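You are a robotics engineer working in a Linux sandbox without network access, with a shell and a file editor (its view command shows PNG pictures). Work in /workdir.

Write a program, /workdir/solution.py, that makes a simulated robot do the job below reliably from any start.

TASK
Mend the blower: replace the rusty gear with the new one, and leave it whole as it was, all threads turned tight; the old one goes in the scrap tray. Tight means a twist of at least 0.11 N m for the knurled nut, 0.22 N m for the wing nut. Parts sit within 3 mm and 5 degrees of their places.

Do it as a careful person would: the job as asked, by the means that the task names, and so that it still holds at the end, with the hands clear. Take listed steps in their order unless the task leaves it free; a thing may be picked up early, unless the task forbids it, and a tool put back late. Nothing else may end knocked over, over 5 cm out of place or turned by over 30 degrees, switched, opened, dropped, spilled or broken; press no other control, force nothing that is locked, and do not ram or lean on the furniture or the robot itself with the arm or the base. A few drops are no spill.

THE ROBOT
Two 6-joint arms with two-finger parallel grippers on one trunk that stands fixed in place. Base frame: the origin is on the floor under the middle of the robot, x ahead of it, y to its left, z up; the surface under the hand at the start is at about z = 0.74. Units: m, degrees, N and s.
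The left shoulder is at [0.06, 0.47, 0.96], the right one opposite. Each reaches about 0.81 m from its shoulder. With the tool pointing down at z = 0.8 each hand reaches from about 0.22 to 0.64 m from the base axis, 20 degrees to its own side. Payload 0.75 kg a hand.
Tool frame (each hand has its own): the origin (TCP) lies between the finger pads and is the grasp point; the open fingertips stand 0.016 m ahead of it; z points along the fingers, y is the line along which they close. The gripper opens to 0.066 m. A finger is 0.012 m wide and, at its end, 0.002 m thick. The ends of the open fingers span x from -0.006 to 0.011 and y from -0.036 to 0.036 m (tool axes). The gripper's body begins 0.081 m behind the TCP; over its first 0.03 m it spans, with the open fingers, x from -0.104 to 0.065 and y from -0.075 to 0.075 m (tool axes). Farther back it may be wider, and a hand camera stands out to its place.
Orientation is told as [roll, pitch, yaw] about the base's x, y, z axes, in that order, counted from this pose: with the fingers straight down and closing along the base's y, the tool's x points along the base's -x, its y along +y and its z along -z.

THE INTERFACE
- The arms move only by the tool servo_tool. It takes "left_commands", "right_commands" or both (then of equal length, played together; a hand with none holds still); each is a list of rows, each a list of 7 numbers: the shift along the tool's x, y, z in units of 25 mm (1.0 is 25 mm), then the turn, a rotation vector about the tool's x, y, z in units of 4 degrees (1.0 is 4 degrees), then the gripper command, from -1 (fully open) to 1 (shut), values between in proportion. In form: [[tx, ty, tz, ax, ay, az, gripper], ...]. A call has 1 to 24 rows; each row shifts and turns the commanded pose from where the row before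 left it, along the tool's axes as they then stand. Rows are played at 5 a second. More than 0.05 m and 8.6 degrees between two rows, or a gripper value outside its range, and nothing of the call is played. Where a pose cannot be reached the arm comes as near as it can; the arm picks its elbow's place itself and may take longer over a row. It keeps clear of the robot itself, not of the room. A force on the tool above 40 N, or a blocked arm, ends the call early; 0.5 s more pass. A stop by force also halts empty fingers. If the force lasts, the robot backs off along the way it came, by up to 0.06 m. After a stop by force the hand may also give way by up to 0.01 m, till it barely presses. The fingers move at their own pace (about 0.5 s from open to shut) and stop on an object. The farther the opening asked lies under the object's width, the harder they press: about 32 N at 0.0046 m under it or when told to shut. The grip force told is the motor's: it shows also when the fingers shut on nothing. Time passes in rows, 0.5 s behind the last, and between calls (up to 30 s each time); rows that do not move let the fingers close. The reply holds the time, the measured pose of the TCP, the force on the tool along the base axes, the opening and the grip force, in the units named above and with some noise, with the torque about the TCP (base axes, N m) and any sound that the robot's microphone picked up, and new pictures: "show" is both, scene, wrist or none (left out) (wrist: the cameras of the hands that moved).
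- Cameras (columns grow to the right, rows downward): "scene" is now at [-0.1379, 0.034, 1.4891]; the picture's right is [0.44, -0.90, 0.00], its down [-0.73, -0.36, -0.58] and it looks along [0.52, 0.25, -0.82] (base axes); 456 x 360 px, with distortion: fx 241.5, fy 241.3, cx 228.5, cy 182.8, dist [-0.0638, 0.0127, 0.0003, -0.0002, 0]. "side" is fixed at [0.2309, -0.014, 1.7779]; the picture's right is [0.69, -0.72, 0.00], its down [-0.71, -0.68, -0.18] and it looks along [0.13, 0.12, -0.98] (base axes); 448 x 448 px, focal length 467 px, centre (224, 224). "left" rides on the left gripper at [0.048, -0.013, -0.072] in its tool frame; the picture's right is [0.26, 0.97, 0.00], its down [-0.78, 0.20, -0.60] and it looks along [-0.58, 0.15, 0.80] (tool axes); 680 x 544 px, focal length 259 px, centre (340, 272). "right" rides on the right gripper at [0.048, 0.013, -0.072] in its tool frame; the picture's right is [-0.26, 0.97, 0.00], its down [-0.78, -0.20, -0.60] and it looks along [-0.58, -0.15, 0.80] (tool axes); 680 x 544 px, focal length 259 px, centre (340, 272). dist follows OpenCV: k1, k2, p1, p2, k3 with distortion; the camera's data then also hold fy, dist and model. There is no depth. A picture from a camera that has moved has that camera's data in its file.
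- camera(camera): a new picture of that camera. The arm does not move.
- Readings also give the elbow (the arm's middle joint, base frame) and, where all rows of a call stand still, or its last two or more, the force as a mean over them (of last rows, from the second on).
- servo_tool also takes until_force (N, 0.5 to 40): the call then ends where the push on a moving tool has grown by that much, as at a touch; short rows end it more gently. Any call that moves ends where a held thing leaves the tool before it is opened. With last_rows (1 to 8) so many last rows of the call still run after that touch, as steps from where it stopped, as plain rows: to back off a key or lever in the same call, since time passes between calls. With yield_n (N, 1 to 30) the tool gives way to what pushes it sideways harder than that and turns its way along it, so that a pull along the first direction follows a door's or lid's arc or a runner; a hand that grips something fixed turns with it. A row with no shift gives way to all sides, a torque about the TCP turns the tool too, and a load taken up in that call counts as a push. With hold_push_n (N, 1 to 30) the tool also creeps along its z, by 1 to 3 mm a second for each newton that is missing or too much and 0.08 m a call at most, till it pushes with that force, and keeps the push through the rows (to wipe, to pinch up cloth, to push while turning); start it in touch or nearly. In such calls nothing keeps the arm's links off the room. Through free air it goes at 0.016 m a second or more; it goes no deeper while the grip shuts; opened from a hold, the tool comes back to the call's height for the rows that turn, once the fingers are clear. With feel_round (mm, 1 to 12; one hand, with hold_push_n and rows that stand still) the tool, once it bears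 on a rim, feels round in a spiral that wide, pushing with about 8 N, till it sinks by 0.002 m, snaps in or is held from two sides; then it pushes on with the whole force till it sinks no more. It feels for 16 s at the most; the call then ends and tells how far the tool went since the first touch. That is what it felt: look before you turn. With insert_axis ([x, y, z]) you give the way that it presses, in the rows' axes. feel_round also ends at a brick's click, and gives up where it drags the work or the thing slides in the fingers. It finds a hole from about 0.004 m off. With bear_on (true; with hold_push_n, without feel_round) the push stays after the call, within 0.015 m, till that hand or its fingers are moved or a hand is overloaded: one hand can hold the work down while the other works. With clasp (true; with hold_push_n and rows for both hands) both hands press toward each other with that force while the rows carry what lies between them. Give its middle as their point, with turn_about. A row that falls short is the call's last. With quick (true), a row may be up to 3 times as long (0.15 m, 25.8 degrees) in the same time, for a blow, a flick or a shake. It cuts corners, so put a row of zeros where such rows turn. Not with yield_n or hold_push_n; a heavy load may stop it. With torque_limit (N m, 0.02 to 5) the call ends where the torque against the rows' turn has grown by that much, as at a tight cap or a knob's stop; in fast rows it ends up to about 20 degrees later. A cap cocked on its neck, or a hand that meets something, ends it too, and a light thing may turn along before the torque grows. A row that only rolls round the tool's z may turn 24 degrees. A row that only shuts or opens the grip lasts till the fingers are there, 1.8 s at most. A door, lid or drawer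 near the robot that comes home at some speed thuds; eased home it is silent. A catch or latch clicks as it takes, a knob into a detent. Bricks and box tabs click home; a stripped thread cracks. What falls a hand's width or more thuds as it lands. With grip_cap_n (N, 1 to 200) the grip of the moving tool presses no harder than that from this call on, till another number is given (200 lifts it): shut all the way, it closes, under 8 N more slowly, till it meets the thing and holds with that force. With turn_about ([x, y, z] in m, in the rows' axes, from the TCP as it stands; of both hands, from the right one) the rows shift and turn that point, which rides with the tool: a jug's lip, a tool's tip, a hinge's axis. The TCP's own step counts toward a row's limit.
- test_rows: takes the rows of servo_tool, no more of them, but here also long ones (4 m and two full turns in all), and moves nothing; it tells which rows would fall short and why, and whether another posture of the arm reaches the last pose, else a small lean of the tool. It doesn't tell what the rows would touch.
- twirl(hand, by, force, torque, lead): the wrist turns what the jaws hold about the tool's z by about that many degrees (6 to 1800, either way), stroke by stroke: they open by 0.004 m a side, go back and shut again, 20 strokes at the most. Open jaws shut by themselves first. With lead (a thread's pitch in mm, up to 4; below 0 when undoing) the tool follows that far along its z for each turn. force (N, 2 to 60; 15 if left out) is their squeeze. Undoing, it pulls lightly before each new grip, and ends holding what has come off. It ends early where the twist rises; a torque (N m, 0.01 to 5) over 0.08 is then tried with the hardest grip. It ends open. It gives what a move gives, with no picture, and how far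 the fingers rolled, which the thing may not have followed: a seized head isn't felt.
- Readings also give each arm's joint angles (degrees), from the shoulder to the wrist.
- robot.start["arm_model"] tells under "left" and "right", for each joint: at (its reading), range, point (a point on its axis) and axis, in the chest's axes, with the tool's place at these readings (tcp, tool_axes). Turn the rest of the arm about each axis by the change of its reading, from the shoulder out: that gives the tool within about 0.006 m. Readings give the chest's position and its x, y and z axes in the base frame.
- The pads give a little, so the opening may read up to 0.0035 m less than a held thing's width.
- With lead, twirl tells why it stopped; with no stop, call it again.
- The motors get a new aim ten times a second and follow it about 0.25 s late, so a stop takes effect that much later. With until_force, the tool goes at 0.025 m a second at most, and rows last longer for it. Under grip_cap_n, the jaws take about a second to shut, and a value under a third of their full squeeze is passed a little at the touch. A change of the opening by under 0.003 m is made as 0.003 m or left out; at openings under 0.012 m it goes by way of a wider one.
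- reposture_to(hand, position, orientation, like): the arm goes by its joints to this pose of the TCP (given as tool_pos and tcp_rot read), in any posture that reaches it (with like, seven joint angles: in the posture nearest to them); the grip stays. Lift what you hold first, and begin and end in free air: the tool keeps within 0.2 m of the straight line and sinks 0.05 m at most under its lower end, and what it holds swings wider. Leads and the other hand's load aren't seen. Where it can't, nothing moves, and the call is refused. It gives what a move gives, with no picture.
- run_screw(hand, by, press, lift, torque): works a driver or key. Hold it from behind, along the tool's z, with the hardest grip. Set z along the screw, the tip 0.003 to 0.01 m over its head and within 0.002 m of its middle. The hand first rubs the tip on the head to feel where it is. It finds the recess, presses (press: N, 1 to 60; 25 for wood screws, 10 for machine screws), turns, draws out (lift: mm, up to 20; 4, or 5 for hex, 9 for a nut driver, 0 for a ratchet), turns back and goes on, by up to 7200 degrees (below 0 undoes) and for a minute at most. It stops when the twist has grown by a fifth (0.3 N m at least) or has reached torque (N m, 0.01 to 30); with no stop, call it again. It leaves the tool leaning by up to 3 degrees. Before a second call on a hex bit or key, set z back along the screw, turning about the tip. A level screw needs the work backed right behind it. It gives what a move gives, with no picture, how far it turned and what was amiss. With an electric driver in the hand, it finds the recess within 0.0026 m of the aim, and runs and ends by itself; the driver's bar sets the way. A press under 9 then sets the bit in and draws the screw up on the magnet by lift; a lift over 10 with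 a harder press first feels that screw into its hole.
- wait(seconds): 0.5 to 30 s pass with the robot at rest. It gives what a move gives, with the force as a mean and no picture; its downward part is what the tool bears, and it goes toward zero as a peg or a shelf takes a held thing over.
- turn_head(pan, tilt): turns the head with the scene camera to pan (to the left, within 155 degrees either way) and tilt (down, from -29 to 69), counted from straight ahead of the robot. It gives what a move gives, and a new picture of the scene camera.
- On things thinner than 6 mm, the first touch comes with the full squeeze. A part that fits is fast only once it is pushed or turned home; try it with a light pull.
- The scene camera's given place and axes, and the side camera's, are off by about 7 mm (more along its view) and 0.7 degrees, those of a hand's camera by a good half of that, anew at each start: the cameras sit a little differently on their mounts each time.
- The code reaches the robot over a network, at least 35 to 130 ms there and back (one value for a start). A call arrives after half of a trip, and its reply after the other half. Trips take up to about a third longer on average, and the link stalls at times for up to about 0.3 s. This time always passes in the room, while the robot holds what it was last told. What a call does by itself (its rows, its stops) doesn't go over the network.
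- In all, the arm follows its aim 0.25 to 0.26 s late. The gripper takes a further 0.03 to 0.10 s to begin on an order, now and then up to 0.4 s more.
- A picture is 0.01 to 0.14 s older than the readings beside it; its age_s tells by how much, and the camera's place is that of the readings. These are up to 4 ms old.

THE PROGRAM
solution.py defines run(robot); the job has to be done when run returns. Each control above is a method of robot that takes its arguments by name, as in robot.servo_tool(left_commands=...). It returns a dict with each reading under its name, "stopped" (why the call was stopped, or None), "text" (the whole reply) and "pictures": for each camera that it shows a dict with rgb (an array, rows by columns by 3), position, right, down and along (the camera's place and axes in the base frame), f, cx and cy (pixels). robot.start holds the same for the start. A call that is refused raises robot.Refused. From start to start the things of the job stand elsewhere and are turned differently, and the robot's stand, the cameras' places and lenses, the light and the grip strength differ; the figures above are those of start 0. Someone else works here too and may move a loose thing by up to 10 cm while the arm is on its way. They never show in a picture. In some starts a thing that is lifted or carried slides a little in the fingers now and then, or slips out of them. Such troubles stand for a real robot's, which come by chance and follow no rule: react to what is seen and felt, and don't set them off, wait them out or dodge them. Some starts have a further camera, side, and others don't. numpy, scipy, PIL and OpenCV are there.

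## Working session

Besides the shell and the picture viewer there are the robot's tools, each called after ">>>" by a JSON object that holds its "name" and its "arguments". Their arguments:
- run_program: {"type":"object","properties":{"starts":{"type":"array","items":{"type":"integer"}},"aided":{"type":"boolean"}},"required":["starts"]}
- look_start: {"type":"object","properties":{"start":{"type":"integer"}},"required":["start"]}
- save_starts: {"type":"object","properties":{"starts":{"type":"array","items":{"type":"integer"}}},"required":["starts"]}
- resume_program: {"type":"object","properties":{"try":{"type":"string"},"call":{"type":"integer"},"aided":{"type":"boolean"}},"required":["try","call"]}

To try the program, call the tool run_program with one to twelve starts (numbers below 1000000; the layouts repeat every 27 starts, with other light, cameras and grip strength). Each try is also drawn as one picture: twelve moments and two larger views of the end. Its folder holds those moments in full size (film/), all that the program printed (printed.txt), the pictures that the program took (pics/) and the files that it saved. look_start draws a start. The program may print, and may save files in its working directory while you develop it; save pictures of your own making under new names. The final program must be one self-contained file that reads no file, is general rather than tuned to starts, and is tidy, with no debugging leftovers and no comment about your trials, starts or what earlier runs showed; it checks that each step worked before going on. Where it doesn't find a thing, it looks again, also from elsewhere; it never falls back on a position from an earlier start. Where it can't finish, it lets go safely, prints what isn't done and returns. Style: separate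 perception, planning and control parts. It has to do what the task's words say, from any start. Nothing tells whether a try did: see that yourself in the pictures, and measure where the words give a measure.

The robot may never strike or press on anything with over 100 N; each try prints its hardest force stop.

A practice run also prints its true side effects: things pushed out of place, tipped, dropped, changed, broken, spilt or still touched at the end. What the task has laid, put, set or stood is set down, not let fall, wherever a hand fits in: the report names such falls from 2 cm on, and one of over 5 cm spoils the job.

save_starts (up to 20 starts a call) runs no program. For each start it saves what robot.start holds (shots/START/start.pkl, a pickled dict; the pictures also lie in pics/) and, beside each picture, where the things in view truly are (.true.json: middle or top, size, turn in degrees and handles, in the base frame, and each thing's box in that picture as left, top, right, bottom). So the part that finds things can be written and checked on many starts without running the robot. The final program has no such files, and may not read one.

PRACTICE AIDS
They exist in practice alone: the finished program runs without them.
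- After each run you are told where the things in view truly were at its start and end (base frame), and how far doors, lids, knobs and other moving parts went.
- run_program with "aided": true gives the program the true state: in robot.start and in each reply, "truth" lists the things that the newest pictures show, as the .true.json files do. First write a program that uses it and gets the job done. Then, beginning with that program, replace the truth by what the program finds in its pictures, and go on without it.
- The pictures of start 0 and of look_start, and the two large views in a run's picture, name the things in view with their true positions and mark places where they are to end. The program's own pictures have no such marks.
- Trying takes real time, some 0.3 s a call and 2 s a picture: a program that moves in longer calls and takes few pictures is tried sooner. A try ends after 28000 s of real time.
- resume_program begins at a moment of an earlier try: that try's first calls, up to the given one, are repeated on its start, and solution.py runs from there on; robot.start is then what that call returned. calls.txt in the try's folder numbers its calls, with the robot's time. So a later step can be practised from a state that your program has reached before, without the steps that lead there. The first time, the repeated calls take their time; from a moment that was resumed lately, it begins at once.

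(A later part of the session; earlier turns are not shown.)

View /workdir/out/a.png

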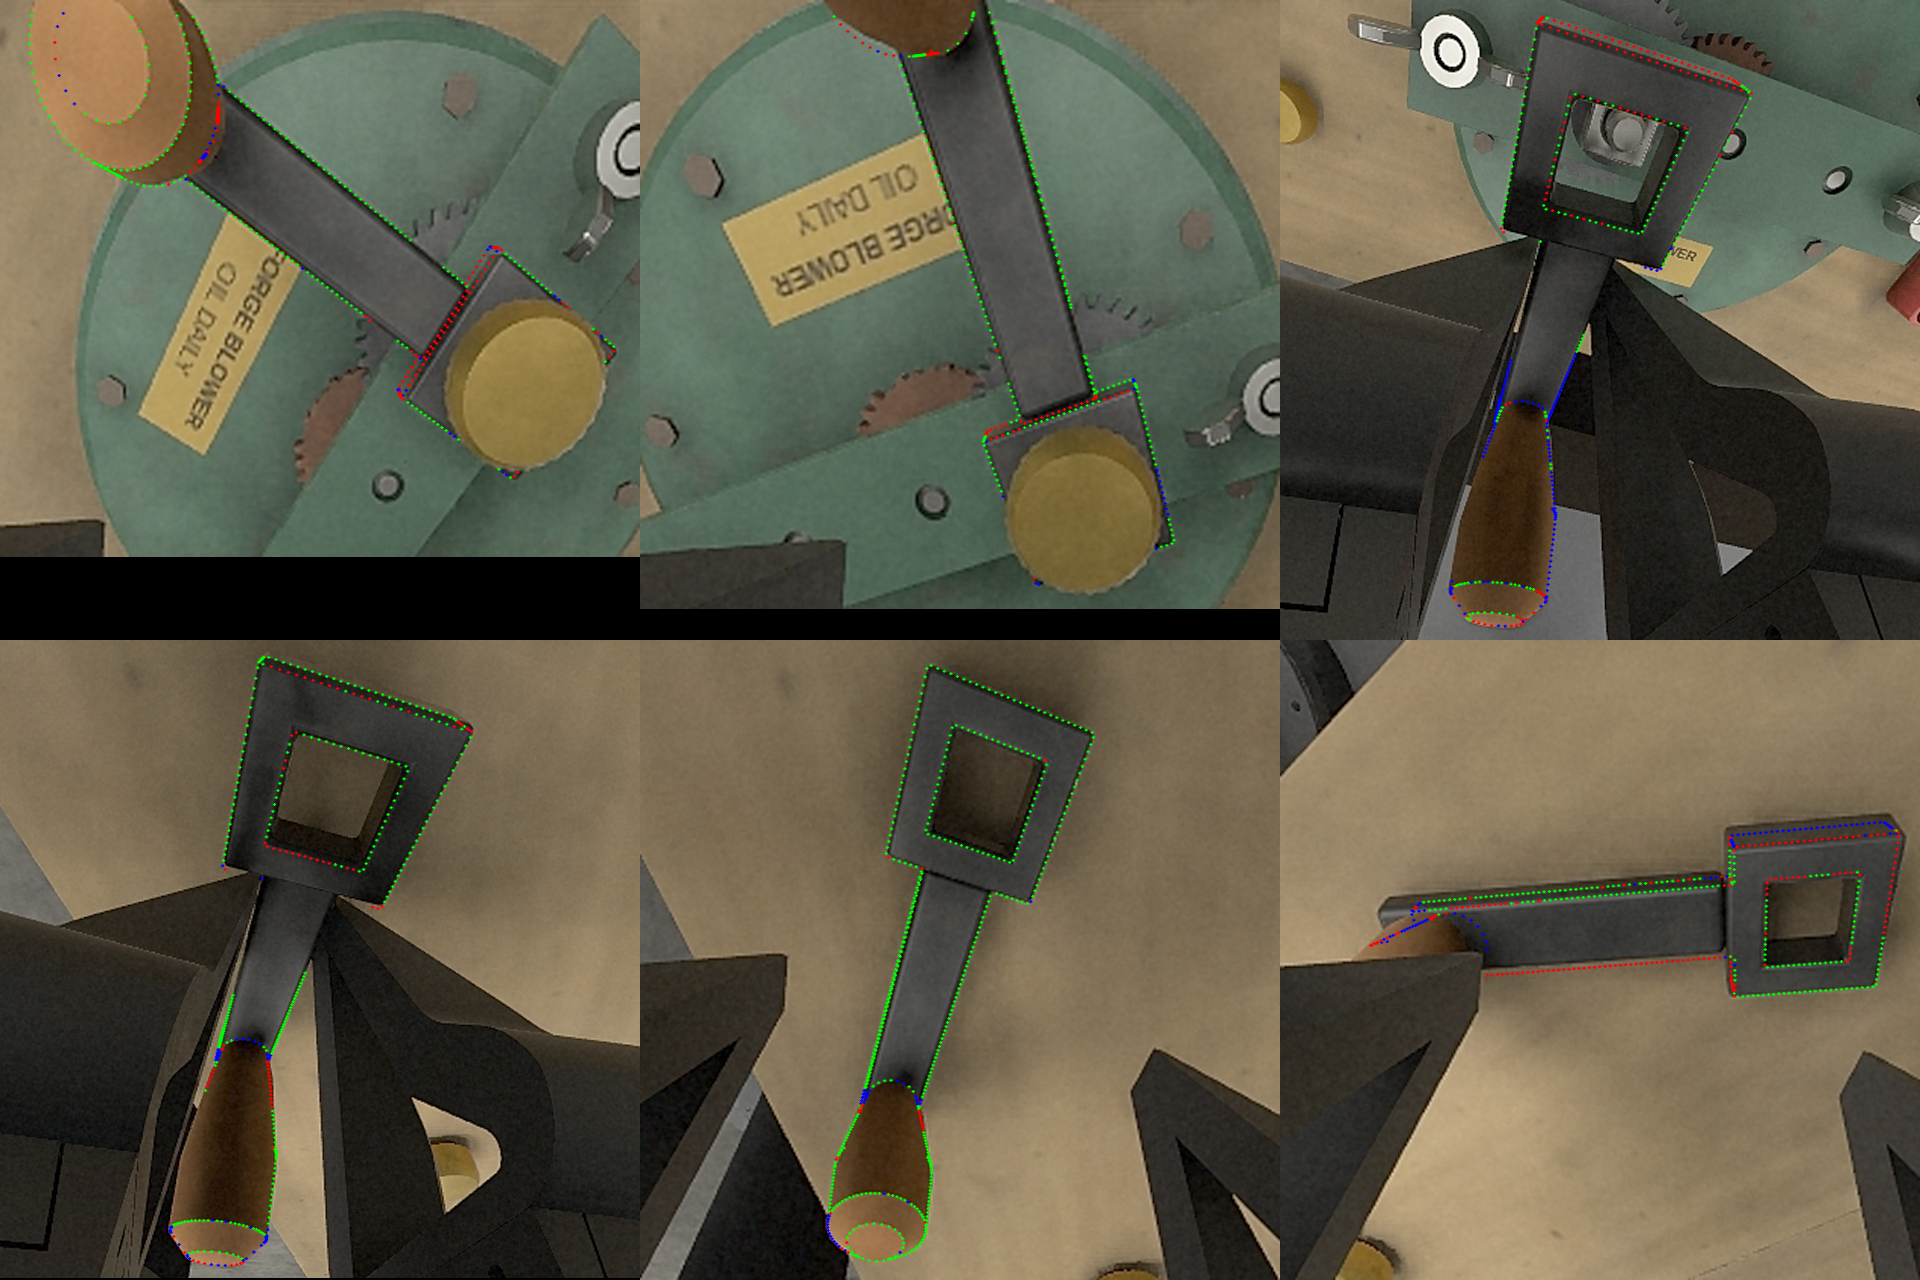

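```bash
cd /workdir; ls; wc -l src/*.py dev/*.py tools/*; cat src/00_head.py src/10_shape.py src/15_parts.py
```

```text
dev
out
pics
runs
shots
solution.py
src
start0
tools
   93 src/00_head.py
  128 src/10_shape.py
   98 src/15_parts.py
  220 src/20_percept.py
  128 src/30_kin.py
   89 src/35_world.py
  136 src/50_control.py
   50 dev/base.py
   28 dev/e1.py
   18 dev/e2.py
   30 dev/e3.py
   34 dev/e4.py
   23 dev/e5.py
   23 dev/e6.py
   19 dev/e7.py
   33 dev/geo.py
   30 dev/kin.py
  106 dev/x0.py
   16 dev/x1.py
   26 dev/x2.py
   17 dev/x2b.py
   19 dev/x3.py
   22 dev/x4.py
   16 dev/x5.py
   10 tools/crop.py
   19 tools/draw.py
    7 tools/ex.py
   36 tools/fing.py
   35 tools/geofit.py
   17 tools/lay.py
    6 tools/ld.py
   22 tools/lead.py
    2 tools/mk.sh
   17 tools/mont.py
   14 tools/ortho.py
   28 tools/parts_fit.py
   15 tools/plot.py
   82 tools/sfm.py
   26 tools/show.py
   13 tools/summ.py
   19 tools/zoom.py
 1770 total
"""Mend the forge blower: strip it down, swap the rusty gear for the new one and build it up again.

Lengths are in millimetres and angles in degrees; a pose is a 4 x 4 matrix.
The parts of this file: geometry, shapes, perception, planning, control, and the job itself.
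"""
import math
from collections import namedtuple

import cv2
import numpy as np
from scipy.ndimage import distance_transform_edt
from scipy.spatial import ConvexHull
from scipy.spatial.transform import Rotation


# ======================================================================================
# Geometry
# ======================================================================================

UP = np.array([0.0, 0.0, 1.0])
TOOL_DOWN = np.diag([-1.0, 1.0, -1.0])


def pose(position=(0, 0, 0), rotation=None):
    out = np.eye(4)
    out[:3, 3] = position
    if rotation is not None:
        out[:3, :3] = rotation
    return out


def turn(vector):
    return Rotation.from_rotvec(np.asarray(vector, float), degrees=True).as_matrix()


def turn_vector(rotation):
    return Rotation.from_matrix(rotation[:3, :3]).as_rotvec(degrees=True)


def upright(x, y, z, yaw=0.0):
    return pose((x, y, z), turn((0, 0, yaw)))


def inverse(frame):
    return pose(-frame[:3, :3].T @ frame[:3, 3], frame[:3, :3].T)


def apply(frame, points):
    return np.asarray(points, float) @ frame[:3, :3].T + frame[:3, 3]


def nudged(frame, step):
    """The frame shifted by step[:3] and turned about its own origin by step[3:], in its parent's axes."""
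    return pose(frame[:3, 3] + step[:3], turn(step[3:]) @ frame[:3, :3])


def difference(frame, reference):
    """The step that nudges the reference into the frame."""
    return np.r_[frame[:3, 3] - reference[:3, 3], turn_vector(frame[:3, :3] @ reference[:3, :3].T)]


def yaw_of(frame):
    return math.degrees(math.atan2(frame[1, 0] - frame[0, 1], frame[0, 0] + frame[1, 1]))


def tilt_of(frame):
    return math.degrees(math.acos(np.clip(frame[2, 2], -1, 1)))


def wrap(angle, period=360.0):
    return (angle + period / 2) % period - period / 2


def unit(vectors):
    vectors = np.asarray(vectors, float)
    return vectors / np.maximum(np.linalg.norm(vectors, axis=-1, keepdims=True), 1e-12)


def norm(vector):
    return float(np.linalg.norm(vector))


def ring(radius, count, centre=(0, 0), start=0.0):
    angles = np.radians(start + np.arange(count) * 360.0 / count)
    return np.c_[np.cos(angles), np.sin(angles)] * radius + centre


def rectangle(x0, x1, y0, y1):
    return np.array([[x0, y0], [x1, y0], [x1, y1], [x0, y1]], float)


def at_height(outline, z):
    return np.c_[outline, np.full(len(outline), float(z))]


# ======================================================================================
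# Shapes
# ======================================================================================

# How each material looks beside the wooden table top: the shift of its hue, as log(red / green) and
# log(blue / green), how far that may stray, and its least and greatest relative brightness.
TABLE_HUE = (0.15, -0.29)
MATERIALS = {
    'table': (0.0, 0.0, 0.08, 0.3, 1.6), 'green': (-0.39, 0.13, 0.12, 0.15, 1.4),
    'label': (0.03, -0.34, 0.13, 0.4, 1.8), 'bolt': (-0.10, 0.21, 0.13, 0.15, 2.0),
    'steel': (-0.14, 0.26, 0.10, 0.15, 2.5), 'iron': (-0.15, 0.29, 0.10, 0.05, 1.0),
    'brass': (0.05, -0.46, 0.17, 0.2, 2.0), 'rust': (0.13, 0.08, 0.12, 0.15, 1.2),
    'handle': (0.27, -0.2, 0.15, 0.2, 1.8), 'red': (0.75, 0.3, 0.25, 0.2, 1.6),
    'paper': (-0.11, 0.18, 0.07, 1.3, 4.0), 'finger': (-0.15, 0.26, 0.12, 0.01, 0.45),
    'mirror': (-0.08, 0.06, 1.0, 0.15, 1.3), 'hole': (0.0, 0.0, 9.0, 0.01, 9.0), 'unknown': (0.0, 0.0, 9.0, 0.01, 9.0),
}
MATERIAL = {name: index for index, name in enumerate(MATERIALS)}
LOOKS = np.array(list(MATERIALS.values()))


class Shape:
    """A rigid body: convex solids, which hide things, and the edges that show in a picture."""

    def __init__(self):
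        self.solids, self.cones = [], []
        self.corners, self.points, self.steps = np.zeros((3, 0, 3))

    def solid(self, corners, material):
        corners = np.asarray(corners, float)
        planes = np.unique(ConvexHull(corners).equations.round(6), axis=0)
        centre = corners.mean(axis=0)
        radius = np.linalg.norm(corners - centre, axis=1).max()
        self.solids.append((planes, MATERIAL[material], centre, radius))
        if material != 'unknown':
            self.corners = np.vstack([self.corners, corners])

    def line(self, start, end, spacing=1.2):
        start, end = np.asarray(start, float), np.asarray(end, float)
        count = max(1, int(norm(end - start) / spacing + 0.37))
        step = (end - start) / count
        self.points = np.vstack([self.points, start + np.outer(np.arange(count) + 0.5, step)])
        self.steps = np.vstack([self.steps, np.tile(step, (count, 1))])

    def loop(self, corners, spacing=1.2):
        for start, end in zip(corners, np.roll(corners, -1, axis=0)):
            self.line(start, end, spacing)

    def circle(self, radius, z, centre=(0, 0)):
        count = 180 if radius > 40 else 72 if radius > 7 else 24
        self.points = np.vstack([self.points, at_height(ring(radius, count, centre), z)])
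        self.steps = np.vstack([self.steps, at_height(ring(radius * 2 * math.pi / count, count, start=90), 0)])

    def prism(self, outline, z0, z1, material, edges=True, spacing=1.2):
        low, high = at_height(outline, z0), at_height(outline, z1)
        self.solid(np.vstack([low, high]), material)
        if edges:
            self.loop(high, spacing)
        if edges and z1 - z0 > 1:
            self.loop(low, spacing)
            for start, end in zip(low, high):
                self.line(start, end, spacing)

    def lathe(self, profile, material, centre=(0, 0), edges=True):
        """A body of revolution about a vertical axis; the profile lists (radius, z) from the bottom up."""
        for (r0, z0), (r1, z1) in zip(profile, profile[1:]):
            if z1 > z0:
                sides = 48 if r0 > 40 else 24 if r0 > 7 else 12
                self.solid(np.vstack([at_height(ring(r0, sides, centre), z0),
                                      at_height(ring(r1, sides, centre), z1)]), material)
                if edges:
                    self.cones.append((*centre, r0, z0, r1, z1))
        for radius, z in profile if edges else ():
            self.circle(radius, z, centre)

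    def hole(self, radius, z, centre=(0, 0), material='hole'):
        """A round patch on a level face: the mouth of a hole, or a face that looks unlike the body's sides."""
        lift = 0.05 if material == 'hole' else 0.02
        self.prism(ring(radius, 24, centre), z - 0.1, z + lift, material, edges=False)
        self.circle(radius, z, centre)

    def cog(self, teeth, z0, z1, material, module=1.5):
        root, tip = module * (teeth / 2 - 1.25), module * (teeth / 2 + 1)
        tooth = np.array([[root - 0.1, -0.97 * module], [tip, -0.36 * module], [tip, 0.36 * module], [root - 0.1, 0.97 * module]])
        self.lathe([(root, z0), (root, z1)], material, edges=False)
        outline = []
        for angle in np.arange(teeth) * 360 / teeth:
            outline.extend(turned := tooth @ turn((0, 0, angle))[:2, :2].T)
            self.prism(turned, z0, z1, material, edges=False)
        self.loop(at_height(outline, z1), 1.5)

    def edges(self, eye):
        """Points on the edges and the steps along them, with the outlines of the cones as seen from the eye."""
        points, steps = [self.points], [self.steps]
        for x, y, r0, z0, r1, z1 in self.cones:
            radius = r0 + (r1 - r0) * (eye[2] - z0) / (z1 - z0)
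            spread = math.acos(np.clip(radius / max(math.hypot(eye[0] - x, eye[1] - y), 1e-6), -1, 1))
            count = max(1, int((z1 - z0) / 1.2 + 0.37))
            for side in (-spread, spread):
                angle = math.atan2(eye[1] - y, eye[0] - x) + side
                out = np.array([math.cos(angle), math.sin(angle)])
                step = np.r_[out * (r1 - r0), z1 - z0] / count
                points.append(np.r_[out * r0 + (x, y), z0] + np.outer(np.arange(count) + 0.5, step))
                steps.append(np.tile(step * (0.05 < spread < math.pi - 0.05), (count, 1)))
        return np.vstack(points), np.vstack(steps)


def cast(bodies, eye, directions):
    """Follows rays into (shape, pose) bodies; gives the distance, material and normal of each first hit."""
    distance = np.full(len(directions), np.inf)
    material = np.full(len(directions), MATERIAL['table'])
    normal = np.tile(UP, (len(directions), 1))
    for shape, frame in bodies:
        origin, rays = apply(inverse(frame), eye), directions @ frame[:3, :3]
        for planes, kind, centre, radius in shape.solids:
            offset = centre - origin
            near = np.flatnonzero(offset @ offset - (rays @ offset) ** 2 < radius ** 2)
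            if not len(near):
                continue
            slope = rays[near] @ planes[:, :3].T
            crossing = -(planes[:, :3] @ origin + planes[:, 3]) / np.where(np.abs(slope) < 1e-9, 1e-9, slope)
            entries = np.where(slope <= -1e-9, crossing, -np.inf)
            enter, leave = entries.max(axis=1), np.where(slope > -1e-9, crossing, np.inf).min(axis=1)
            hit = (enter < leave) & (enter > 0) & (enter < distance[near])
            distance[near[hit]], material[near[hit]] = enter[hit], kind
            normal[near[hit]] = planes[entries[hit].argmax(axis=1), :3] @ frame[:3, :3].T
    return distance, material, normal


TABLE_TOP = 740.0
POST_X, GEAR_X, FAN_X, STUD_XS = -40.0, 0.5, 39.5, (-86.0, 70.0)


def finger_outline(opening, length=1.0):
    """The tapering ends of both fingers in the tool's frame; length is the share of the taper to model."""
    shape = Shape()
    for side in (-1, 1):
        mirror, apart = np.array([1, side, 1]), np.array([0, opening / 2, 0])
        tip = (at_height(rectangle(-2.0, 7.9, 0.0, 1.9), FINGERTIP) + apart) * mirror
        root = (np.array([[-19.7, 4.8, -35], [18.4, 5.9, -35], [18.4, 23.4, -35], [-19.7, 23.4, -35]]) + apart) * mirror
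        root = tip + (root - tip) * length
        rest = [(x, y, z) for x, z in ((24, -38), (24, -64), (-30, -64), (-21, -38)) for y in (5, 28)]
        shape.solid(np.vstack([tip, root]), 'finger')
        shape.solid(np.vstack([root, (rest + apart) * mirror]), 'unknown')
        shape.loop(tip, 1.0)
        for start, end in zip(tip[::2], root[::2]):
            shape.line(start, start + 0.8 * (end - start), 1.0)
    return shape


def finger_screen(side):
    """What one finger hides, with a small margin, from its inner face outward."""
    shape, mirror = Shape(), np.array([1, side, 1])
    waist = [(-21, 4.3, -35), (19, 5.2, -35), (19.5, 24.5, -35), (-21, 24.5, -35)]
    root = [(x, y, z) for x, z in ((24, -45), (24, -56), (19.5, -62), (19.5, -80), (-30, -60), (-30, -80))
            for y in (5.5, 27)]
    shape.solid(np.vstack([at_height(rectangle(-2.4, 8.3, -0.2, 2.2), FINGERTIP + 0.3), waist]) * mirror, 'unknown')
    shape.solid(np.vstack([waist, root]) * mirror, 'unknown')
    return shape


def housing_shape():
    shape = Shape()
    shape.lathe([(97, 0), (101, 4), (101, 22), (106, 22), (106, 28), (101, 28), (101, 46), (97, 50)], 'green')
    for centre in ring(88, 8, start=22):
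        shape.prism(ring(4.6, 6, centre, 30), 50, 53, 'bolt')
    shape.prism(rectangle(-35, 35, -72, -48), 50, 50.3, 'label')
    shape.solid([(x, 60 + y, 26 + z) for x in (40, 146) for y, z in ring(25, 12)], 'green')
    for x in STUD_XS:
        shape.lathe([(8, 50), (8, 86)], 'iron', (x, 0))
        shape.lathe([(3.2, 86), (3.2, 102)], 'steel', (x, 0), False)
    shape.lathe([(5, 50), (5, 140)], 'steel', (POST_X, 0), False)
    for x in (GEAR_X, FAN_X):
        shape.lathe([(3, 50), (3, 93)], 'steel', (x, 0), False)
    shape.lathe([(14, 52), (14, 62)], 'unknown', (FAN_X, 0), False)
    return shape


def gear_shape(material):
    shape = Shape()
    shape.lathe([(25, 0), (25, 8), (13, 8), (13, 18), (7, 18), (7, 33)], material)
    return shape


def wheel_shape():
    shape = Shape()
    shape.lathe([(28, 0), (28, 8), (12, 8), (12, 56)], 'iron')
    shape.prism(rectangle(-8, 8, -8, 8), 56, 68, 'iron')
    return shape


def bridge_shape():
    shape = Shape()
    shape.prism(rectangle(-92, 92, -19, 19), 0, 8, 'green')
    for x in (GEAR_X, FAN_X):
        shape.hole(4.6, 8, (x + 8, 0))
    return shape


def wing_nut_shape():
    shape = Shape()
    shape.lathe([(9.4, 0), (7.8, 11.2)], 'steel')
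    shape.hole(4.3, 11.2)
    for side in (-1, 1):
        shape.solid([(side * x, y, z) for x, z in ((8, 1), (8, 12), (14, 24), (22, 24), (22, 14)) for y in (-1.8, 1.8)], 'steel')
    return shape


def crank_shape():
    shape = Shape()
    shape.prism(rectangle(-16, 16, -16, 16), 0, 13, 'iron')
    shape.prism(rectangle(16, 88, -9, 9), 0, 12, 'iron')
    shape.lathe([(11, 12), (12, 58)], 'handle', (78, 0))
    return shape


def knurled_nut_shape():
    shape = Shape()
    shape.lathe([(10.5, 0), (10.5, 4), (15, 4), (15, 14), (13, 17)], 'brass')
    return shape


FINGERTIP, FULL_OPENING = 16.0, 66.0
FINGER_SCREENS = {side: finger_screen(side) for side in (-1, 1)}
HOUSING = housing_shape()
```

```bash
cd /workdir; cat src/20_percept.py src/30_kin.py
```

```text
# ======================================================================================
# Perception
# ======================================================================================

def tones_of(colours):
    """The two hue figures and the log brightness of colours."""
    logs = np.log(np.asarray(colours, np.float32) + 6.0)
    brightness = np.log(np.mean(colours, axis=-1) + 1.0)
    return np.stack([logs[..., 0] - logs[..., 1], logs[..., 2] - logs[..., 1], brightness], axis=-1)


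def table_tones(rgb):
    """How the table top looks in this picture; all other colours are judged against it."""
    tones = tones_of(cv2.blur(rgb, (5, 5))[::5, ::5]).reshape(-1, 3)
    tones, middle = tones[tones[:, 2] > math.log(35)], np.r_[TABLE_HUE, math.log(100)]
    for radius in (0.14, 0.11, 0.08, 0.06, 0.05):
        near = np.linalg.norm(tones[:, :2] - middle[:2], axis=1) < radius
        if near.sum() > 60:
            middle = np.median(tones[near], axis=0)
    return middle


class Picture:
    """A picture with its lens; points are given in the camera's frame (right, down, along)."""

    def __init__(self, data):
        self.rgb = np.asarray(data['rgb'])[..., :3].astype(np.float32)
        self.focal = np.array([data['f'], data.get('fy', data['f'])], float)
        self.centre = np.array([data['cx'], data['cy']], float) - 0.5
        self.radial = np.asarray(data.get('dist', np.zeros(5)), float)[:2]
        axes = Rotation.from_matrix(np.array([data['right'], data['down'], data['along']], float).T)
        self.told = pose(np.asarray(data['position'], float) * 1000, axes.as_matrix())
        self.table, self.maps = table_tones(self.rgb), {}

    def project(self, points):
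        flat = points[..., :2] / np.maximum(points[..., 2:], 1e-3)
        if self.radial.any():
            square = np.minimum((flat ** 2).sum(axis=-1, keepdims=True), 2.5)
            flat = flat * (1 + self.radial[0] * square + self.radial[1] * square ** 2)
        return flat * self.focal + self.centre

    def rays(self, pixels):
        seen = flat = (np.asarray(pixels, float) - self.centre) / self.focal
        for _ in range(6 if self.radial.any() else 0):
            square = (flat ** 2).sum(axis=-1, keepdims=True)
            flat = seen / (1 + self.radial[0] * square + self.radial[1] * square ** 2)
        return unit(np.concatenate([flat, np.ones_like(flat[..., :1])], axis=-1))

    def inside(self, pixels, margin=0):
        height, width = self.rgb.shape[:2]
        return ((pixels >= margin) & (pixels <= np.array([width, height]) - 1 - margin)).all(axis=-1)

    def sample(self, pixels, image=None):
        """Values of the image at a two-dimensional array of pixels."""
        pixels = pixels.astype(np.float32)
        return cv2.remap(self.rgb if image is None else image, pixels[..., 0], pixels[..., 1],
                         cv2.INTER_LINEAR, borderMode=cv2.BORDER_REPLICATE)

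    def likeness(self, colours, material):
        """From 0 to 1: how well colours suit a material."""
        look, tones = LOOKS[material], tones_of(colours) - self.table
        stray = ((tones[..., :2] - look[..., :2]) ** 2).sum(axis=-1) / look[..., 2] ** 2
        excess = tones[..., 2] - np.clip(tones[..., 2], np.log(look[..., 3]), np.log(look[..., 4]))
        return np.exp(-0.5 * (stray + (excess / 0.2) ** 2))

    def shows(self, material, points, beyond=0.0):
        """The likeness to a material at the places where points appear; beyond, outside the picture."""
        if material not in self.maps:
            self.maps[material] = self.likeness(cv2.GaussianBlur(self.rgb, (0, 0), 0.8), material)
        pixels = self.project(points)
        inside = self.inside(pixels) & (points[..., 2] > 5)
        column, row = np.moveaxis((pixels * inside[..., None]).round().astype(int), -1, 0)
        return np.where(inside, self.maps[material][row, column], beyond)


EDGE_VARIANCE = 6.0
Edges = namedtuple('Edges', 'index points pixels normals weights sides')
Fit = namedtuple('Fit', 'pose information support length')


def visible_edges(picture, shape, frame, others):
    """The edges of a shape that should show clearly, with the materials to both sides of each."""
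    eye = np.zeros(3)
    points, steps = shape.edges(inverse(frame)[:3, 3])
    ahead = apply(frame, points)
    pixels = picture.project(ahead)
    along = picture.project(apply(frame, points + steps / 2)) - picture.project(apply(frame, points - steps / 2))
    length = np.linalg.norm(along, axis=1)
    index = np.flatnonzero((ahead[:, 2] > 10) & picture.inside(pixels, 4) & (length > 0.15))
    bodies = [(shape, frame)] + list(others)
    distance = cast(bodies, eye, unit(ahead[index]))[0]
    index = index[distance > np.linalg.norm(ahead[index], axis=1) - 0.6]
    normals = unit(along[index])[:, ::-1] * (1, -1)
    across = pixels[index, None] + normals[:, None] * np.array([-3.0, -1.0, 1.0, 3.0])[:, None]
    _, material, facing = cast(bodies, eye, picture.rays(across.reshape(-1, 2)))
    material, facing = material.reshape(-1, 4), facing.reshape(-1, 4, 3)
    change = np.where(material[:, 1:] != material[:, :-1], 1.0,
                      0.4 * ((facing[:, 1:] * facing[:, :-1]).sum(axis=2) < 0.8))
    weights = change[:, 1] * (1 - 0.7 * change[:, 0]) * (1 - 0.7 * change[:, 2]) * np.minimum(length[index], 4)
    weights[(material == MATERIAL['unknown']).any(axis=1)] = 0
    keep = weights > 0
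    index = index[keep]
    return Edges(index, points[index], pixels[index], normals[keep], weights[keep], material[keep, 1:3])


def find_edges(picture, edges, pixels, span):
    """Searches across each edge for the colour step that suits it; gives its offset and a confidence."""
    reach = int(2 * span) + 6
    offsets = np.arange(-reach, reach + 1) * 0.5
    line = pixels[:, None] + edges.normals[:, None] * offsets[:, None]
    aside = (edges.normals[:, ::-1] * (0.8, -0.8))[:, None]
    profile = (picture.sample(line - aside) + picture.sample(line) + picture.sample(line + aside)) / 3
    slope = cv2.filter2D(profile, -1, np.array([[-0.5, -1, -0.9, 0, 0.9, 1, 0.5]], np.float32) / 4.4)
    strength = np.linalg.norm(slope, axis=2)
    middle, before, after = strength[:, 5:-5], strength[:, 4:-6], strength[:, 6:-4]
    low, high = profile[:, 1:-9], profile[:, 9:-1]
    suits = (picture.likeness(low, edges.sides[:, :1]) + 0.1) * (picture.likeness(high, edges.sides[:, 1:]) + 0.1)
    contrast = middle / (4 + 0.06 * (low + high).mean(axis=2))
    score = ((middle >= before) & (middle > after)) * suits * contrast ** 2 / (0.3 + contrast ** 2)
    best = (score * np.sqrt(contrast) * np.exp(-0.7 * (offsets[5:-5] / span) ** 2)).argmax(axis=1)
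    pick = np.arange(len(best)), best
    bend = np.minimum(before[pick] + after[pick] - 2 * middle[pick], -1e-6)
    fine = np.clip(0.5 * (before[pick] - after[pick]) / bend, -0.5, 0.5)
    return offsets[5:-5][best] + 0.5 * fine, np.minimum(score[pick], 1.0)


def edge_slopes(picture, edges, frame):
    """How far each edge moves across itself in the picture for each component of a nudge."""
    ahead = apply(frame, edges.points)
    flat = edges.normals * picture.focal
    shift = np.c_[flat, -(flat * ahead[:, :2]).sum(axis=1) / ahead[:, 2]] / ahead[:, 2:]
    return np.c_[shift, np.radians(np.cross(ahead - frame[:3, 3], shift))]


def fit_shape(picture, shape, frame, prior, others=(), riders=(), spans=(6, 4, 2.5, 2), centre=None):
    """Moves a shape (its pose in the camera's frame) until its edges lie on those of the picture.

    prior is the 6 x 6 information on a nudge away from centre. others hide it, as do riders, which move with it.
    """
    centre = frame if centre is None else centre
    information, support, length, edges, seen_at = np.zeros((6, 6)), 0.0, 0.0, None, None
    for span in spans:
        if edges is None or np.abs(picture.project(apply(frame, edges.points)) - edges.pixels).max() > 1.5:
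            edges = visible_edges(picture, shape, frame, list(others) + [(s, frame @ f) for s, f in riders])
        if len(edges.index) < 8:
            return Fit(frame, np.zeros((6, 6)), 0.0, 0.0)
        seen_at = picture.project(apply(frame, edges.points))
        offsets, confidence = find_edges(picture, edges, seen_at, span)
        for scale in np.array([0.6, 0.4, 0.3, 0.22, 0.22]) * span:
            miss = offsets - ((picture.project(apply(frame, edges.points)) - seen_at) * edges.normals).sum(axis=1)
            weights = edges.weights * confidence / (1 + (miss / scale) ** 2) ** 2 / EDGE_VARIANCE
            slopes = edge_slopes(picture, edges, frame)
            information = slopes.T @ (slopes * weights[:, None])
            pull = slopes.T @ (weights * miss) - prior @ difference(frame, centre)
            frame = nudged(frame, np.linalg.solve(information + prior * (1 + scale ** 2), pull))
        length = float((edges.weights * (confidence > 0.15) * (np.abs(miss) < 0.9)).sum())
        support = length / edges.weights.sum()
    return Fit(frame, information, support, length)


def spread(shift, angle, axes=np.eye(3)):
    """The information of independent errors along and about the given axes."""
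    sigma = np.r_[np.broadcast_to(shift, 3), np.broadcast_to(angle, 3)]
    both = np.kron(np.eye(2), axes[:3, :3])
    return both @ np.diag(sigma ** -2.0) @ both.T


def stencil(picture, bodies, others, cells=40):
    """Points on the bodies and just round them, each with a material and a weight for or against it."""
    corners = np.vstack([apply(frame, shape.corners) for shape, frame in bodies])
    pixels = picture.project(corners[corners[:, 2] > 5]) if (corners[:, 2] > 5).any() else np.zeros((1, 2))
    low, high = np.clip(pixels.min(axis=0), -400, 1000), np.clip(pixels.max(axis=0), -400, 1000)
    step = max(math.sqrt(np.prod(high - low)) / cells, 0.7)
    grid = np.stack(np.meshgrid(*[np.arange(a - 3 * step, b + 3 * step, step) for a, b in zip(low, high)]), axis=-1)
    rays = picture.rays(grid.reshape(-1, 2))
    distance, material, _ = cast(bodies, np.zeros(3), rays)
    own = np.isfinite(distance)
    if not own.any():
        return np.zeros((0, 3)), np.zeros(0, int), np.zeros(0)
    gap, nearest = distance_transform_edt(~own.reshape(grid.shape[:2]), return_indices=True)
    nearest = np.ravel_multi_index(nearest, grid.shape[:2]).ravel()
    distance, material = distance[nearest], material[nearest]
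    cover, covering, _ = cast(others, np.zeros(3), rays)
    keep = (gap.ravel() < 3.1) & (cover > distance) & (LOOKS[material, 2] < 1) & (own | (covering != material))
    weights = np.zeros(len(rays))
    for kind in np.unique(material[keep & own]):
        group = keep & own & (material == kind)
        weights[group] = group.sum() ** -0.5
    weights /= max(weights.sum(), 1e-9)
    weights[keep & ~own] = -0.8 / max((keep & ~own).sum(), 1)
    return rays[keep] * distance[keep, None], material[keep], weights[keep]


def best_match(picture, bodies, others, frames, shifts, cells=40):
    """Tries the bodies (placed in each frame) at all shifts; gives the best score, up to 1, and its frame."""
    def scores(points, material, weights, offsets):
        return sum(picture.shows(kind, points[material == kind] + offsets[:, None], 0.15) @ weights[material == kind]
                   for kind in np.unique(material))

    best = (-1.0, frames[0])
    for frame in frames:
        sample = stencil(picture, [(shape, frame @ place) for shape, place in bodies], others, cells)
        if len(sample[0]) < 20:
            continue
        tried = shifts
        if len(shifts) > 300:
            some = np.arange(0, len(sample[0]), 7)
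            tried = shifts[np.argsort(-scores(*(column[some] for column in sample), shifts))[:150]]
        values = scores(*sample, tried)
        if values.max() > best[0]:
            best = (float(values.max()), pose(frame[:3, 3] + tried[values.argmax()], frame[:3, :3]))
    return best


def lattice(reach, step):
    """Points at regular steps within the given reach along each axis."""
    axes = [np.arange(-(extent // step), extent // step + 1) * step for extent in reach]
    return np.stack(np.meshgrid(*axes), axis=-1).reshape(-1, len(reach))


class Chain:
    """An arm's six joints as the robot's model tells them."""

    JOINTS = [0, 1, 3, 4, 5, 6]

    def __init__(self, start, side):
        model, chest = start['arm_model'][side], np.asarray(start['chest position'], float)
        self.zero = np.array(model['at'], float)[self.JOINTS]
        self.limits = np.array(model['range'], float)[self.JOINTS]
        self.points = (np.array(model['point'], float)[self.JOINTS] + chest) * 1000
        self.axes = unit(np.array(model['axis'], float)[self.JOINTS])
        self.crosses = np.array([np.cross(np.eye(3), axis) for axis in self.axes])
        self.tool = pose((np.asarray(model['tcp']) + chest) * 1000,
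                         Rotation.from_matrix(np.array(model['tool_axes']).T).as_matrix())
        self.shoulder, self.roll_sign = self.points[1], np.sign(self.axes[5] @ self.tool[:3, 2])
        self.wrist = apply(inverse(self.tool), self.points[4])
        self.span = norm(self.points[2] - self.shoulder) + norm(self.points[4] - self.points[2])

    def motion(self, joints):
        """The tool's pose, and the nudge that a degree of each joint gives it."""
        frame, axes, points = np.eye(4), [], []
        for axis, point, cross, angle in zip(self.axes, self.points, self.crosses, np.radians(joints - self.zero)):
            axes.append(frame[:3, :3] @ axis)
            points.append(apply(frame, point))
            rotation = np.eye(3) + math.sin(angle) * cross + (1 - math.cos(angle)) * cross @ cross
            frame = frame @ pose(point - rotation @ point, rotation)
        frame = frame @ self.tool
        return frame, np.vstack([np.radians(np.cross(axes, frame[:3, 3] - points)).T, np.transpose(axes)])

    def forward(self, joints):
        return self.motion(joints)[0]

    def solve(self, target, seed):
        joints = np.array(seed, float)
        for _ in range(40):
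            frame, slopes = self.motion(joints)
            step = np.linalg.solve(slopes.T @ slopes + 1e-4 * np.eye(6), slopes.T @ difference(target, frame))
            joints += step * min(1.0, 15 / max(np.abs(step).max(), 1e-9))
            if np.abs(step).max() < 1e-3:
                break
        return joints

    def stretch(self, tool):
        """The distance from the shoulder to the wrist."""
        return norm(apply(tool, self.wrist) - self.shoulder)

    def leaned(self, tool, stretch):
        """The pose, leaned about the tool's origin as little as keeps the wrist within that distance."""
        axis = unit(np.cross(tool[:3, 3] - self.shoulder, UP))
        for angle in np.arange(0, 50, 0.1):
            if self.stretch(leaning := nudged(tool, np.r_[0, 0, 0, axis * angle])) <= stretch:
                break
        return leaning


class Calibration:
    """Learns from sightings of the housing where an arm's tool and camera truly are (a Kalman filter)."""

    OFFSET, SAG, LOCAL, MOUNT, HOUSING = slice(0, 6), slice(6, 8), slice(8, 14), slice(14, 20), slice(20, 26)
    LOCAL_SPREAD = np.array([0.1, 0.12, 0.15, 0.25, 0.25, 0.25])

    def __init__(self, chain, mount, housing):
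        self.chain, self.told_mount, self.first_housing = chain, mount, housing
        self.state, self.last_joints = np.zeros(26), None
        self.covariance = np.diag(np.r_[1.5, 1.5, 1.5, 4, 3, 3, 0.7, 0.7, self.LOCAL_SPREAD,
                                        4, 4, 4, 0.4, 0.4, 0.4, 30, 30, 1, 0.02, 0.02, 8] ** 2)

    @property
    def mount(self):
        return nudged(self.told_mount, self.state[self.MOUNT])

    @property
    def housing(self):
        return nudged(self.first_housing, self.state[self.HOUSING])

    def offsets(self, joints, state=None):
        state = self.state if state is None else state
        upper, fore = math.sin(math.radians(joints[1] + 11)), math.cos(math.radians(joints[1] + joints[2] - 90))
        offsets = state[self.OFFSET] + state[self.LOCAL]
        offsets[1:3] += state[self.SAG] * (0.6 * upper + 0.5 * fore - 0.7, fore - 1.0)
        return offsets

    def tool(self, joints, state=None):
        return self.chain.forward(joints + self.offsets(joints, state))

    def joints_for(self, tool, seed):
        true_joints = self.chain.solve(tool, seed + self.offsets(seed))
        return true_joints - self.offsets(true_joints - self.offsets(seed))

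    def housing_in_camera(self, joints, state):
        camera = self.tool(joints, state) @ nudged(self.told_mount, state[self.MOUNT])
        return inverse(camera) @ nudged(self.first_housing, state[self.HOUSING])

    def slopes(self, predict, state):
        here = predict(state)
        return here, np.array([difference(predict(state + step), here) for step in np.eye(26) * 0.01]).T * 100

    def expect_housing(self, joints):
        """Where the housing should appear from these joint readings, and the covariance of that."""
        if self.last_joints is not None:
            kept = np.ones(26)
            kept[self.LOCAL] = math.exp(-norm((joints - self.last_joints) / (25, 25, 40, 30, 30, 120)) - 0.03)
            self.state *= kept
            self.covariance *= np.outer(kept, kept)
            self.covariance[self.LOCAL, self.LOCAL] += np.diag(self.LOCAL_SPREAD ** 2 * (1 - kept[self.LOCAL] ** 2))
        self.last_joints = joints
        expected, slopes = self.slopes(lambda state: self.housing_in_camera(joints, state), self.state)
        return expected, slopes @ self.covariance @ slopes.T

    def update(self, predict, fit):
        state, prior = self.state, np.linalg.inv(self.covariance)
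        for _ in range(3):
            expected, slopes = self.slopes(predict, state)
            information = prior + slopes.T @ fit.information @ slopes
            pull = slopes.T @ fit.information @ difference(fit.pose, expected) - prior @ (state - self.state)
            state = state + np.linalg.solve(information, pull)
        self.state, self.covariance = state, np.linalg.inv(information)

    def saw_housing(self, joints, fit):
        self.update(lambda state: self.housing_in_camera(joints, state), fit)

    def saw_fingers(self, fit):
        self.update(lambda state: inverse(nudged(self.told_mount, state[self.MOUNT])), fit)

    def doubt_housing(self, shift, angle):
        self.covariance[self.HOUSING, self.HOUSING] += np.diag([shift, shift, 0, 0, 0, angle]) ** 2
```

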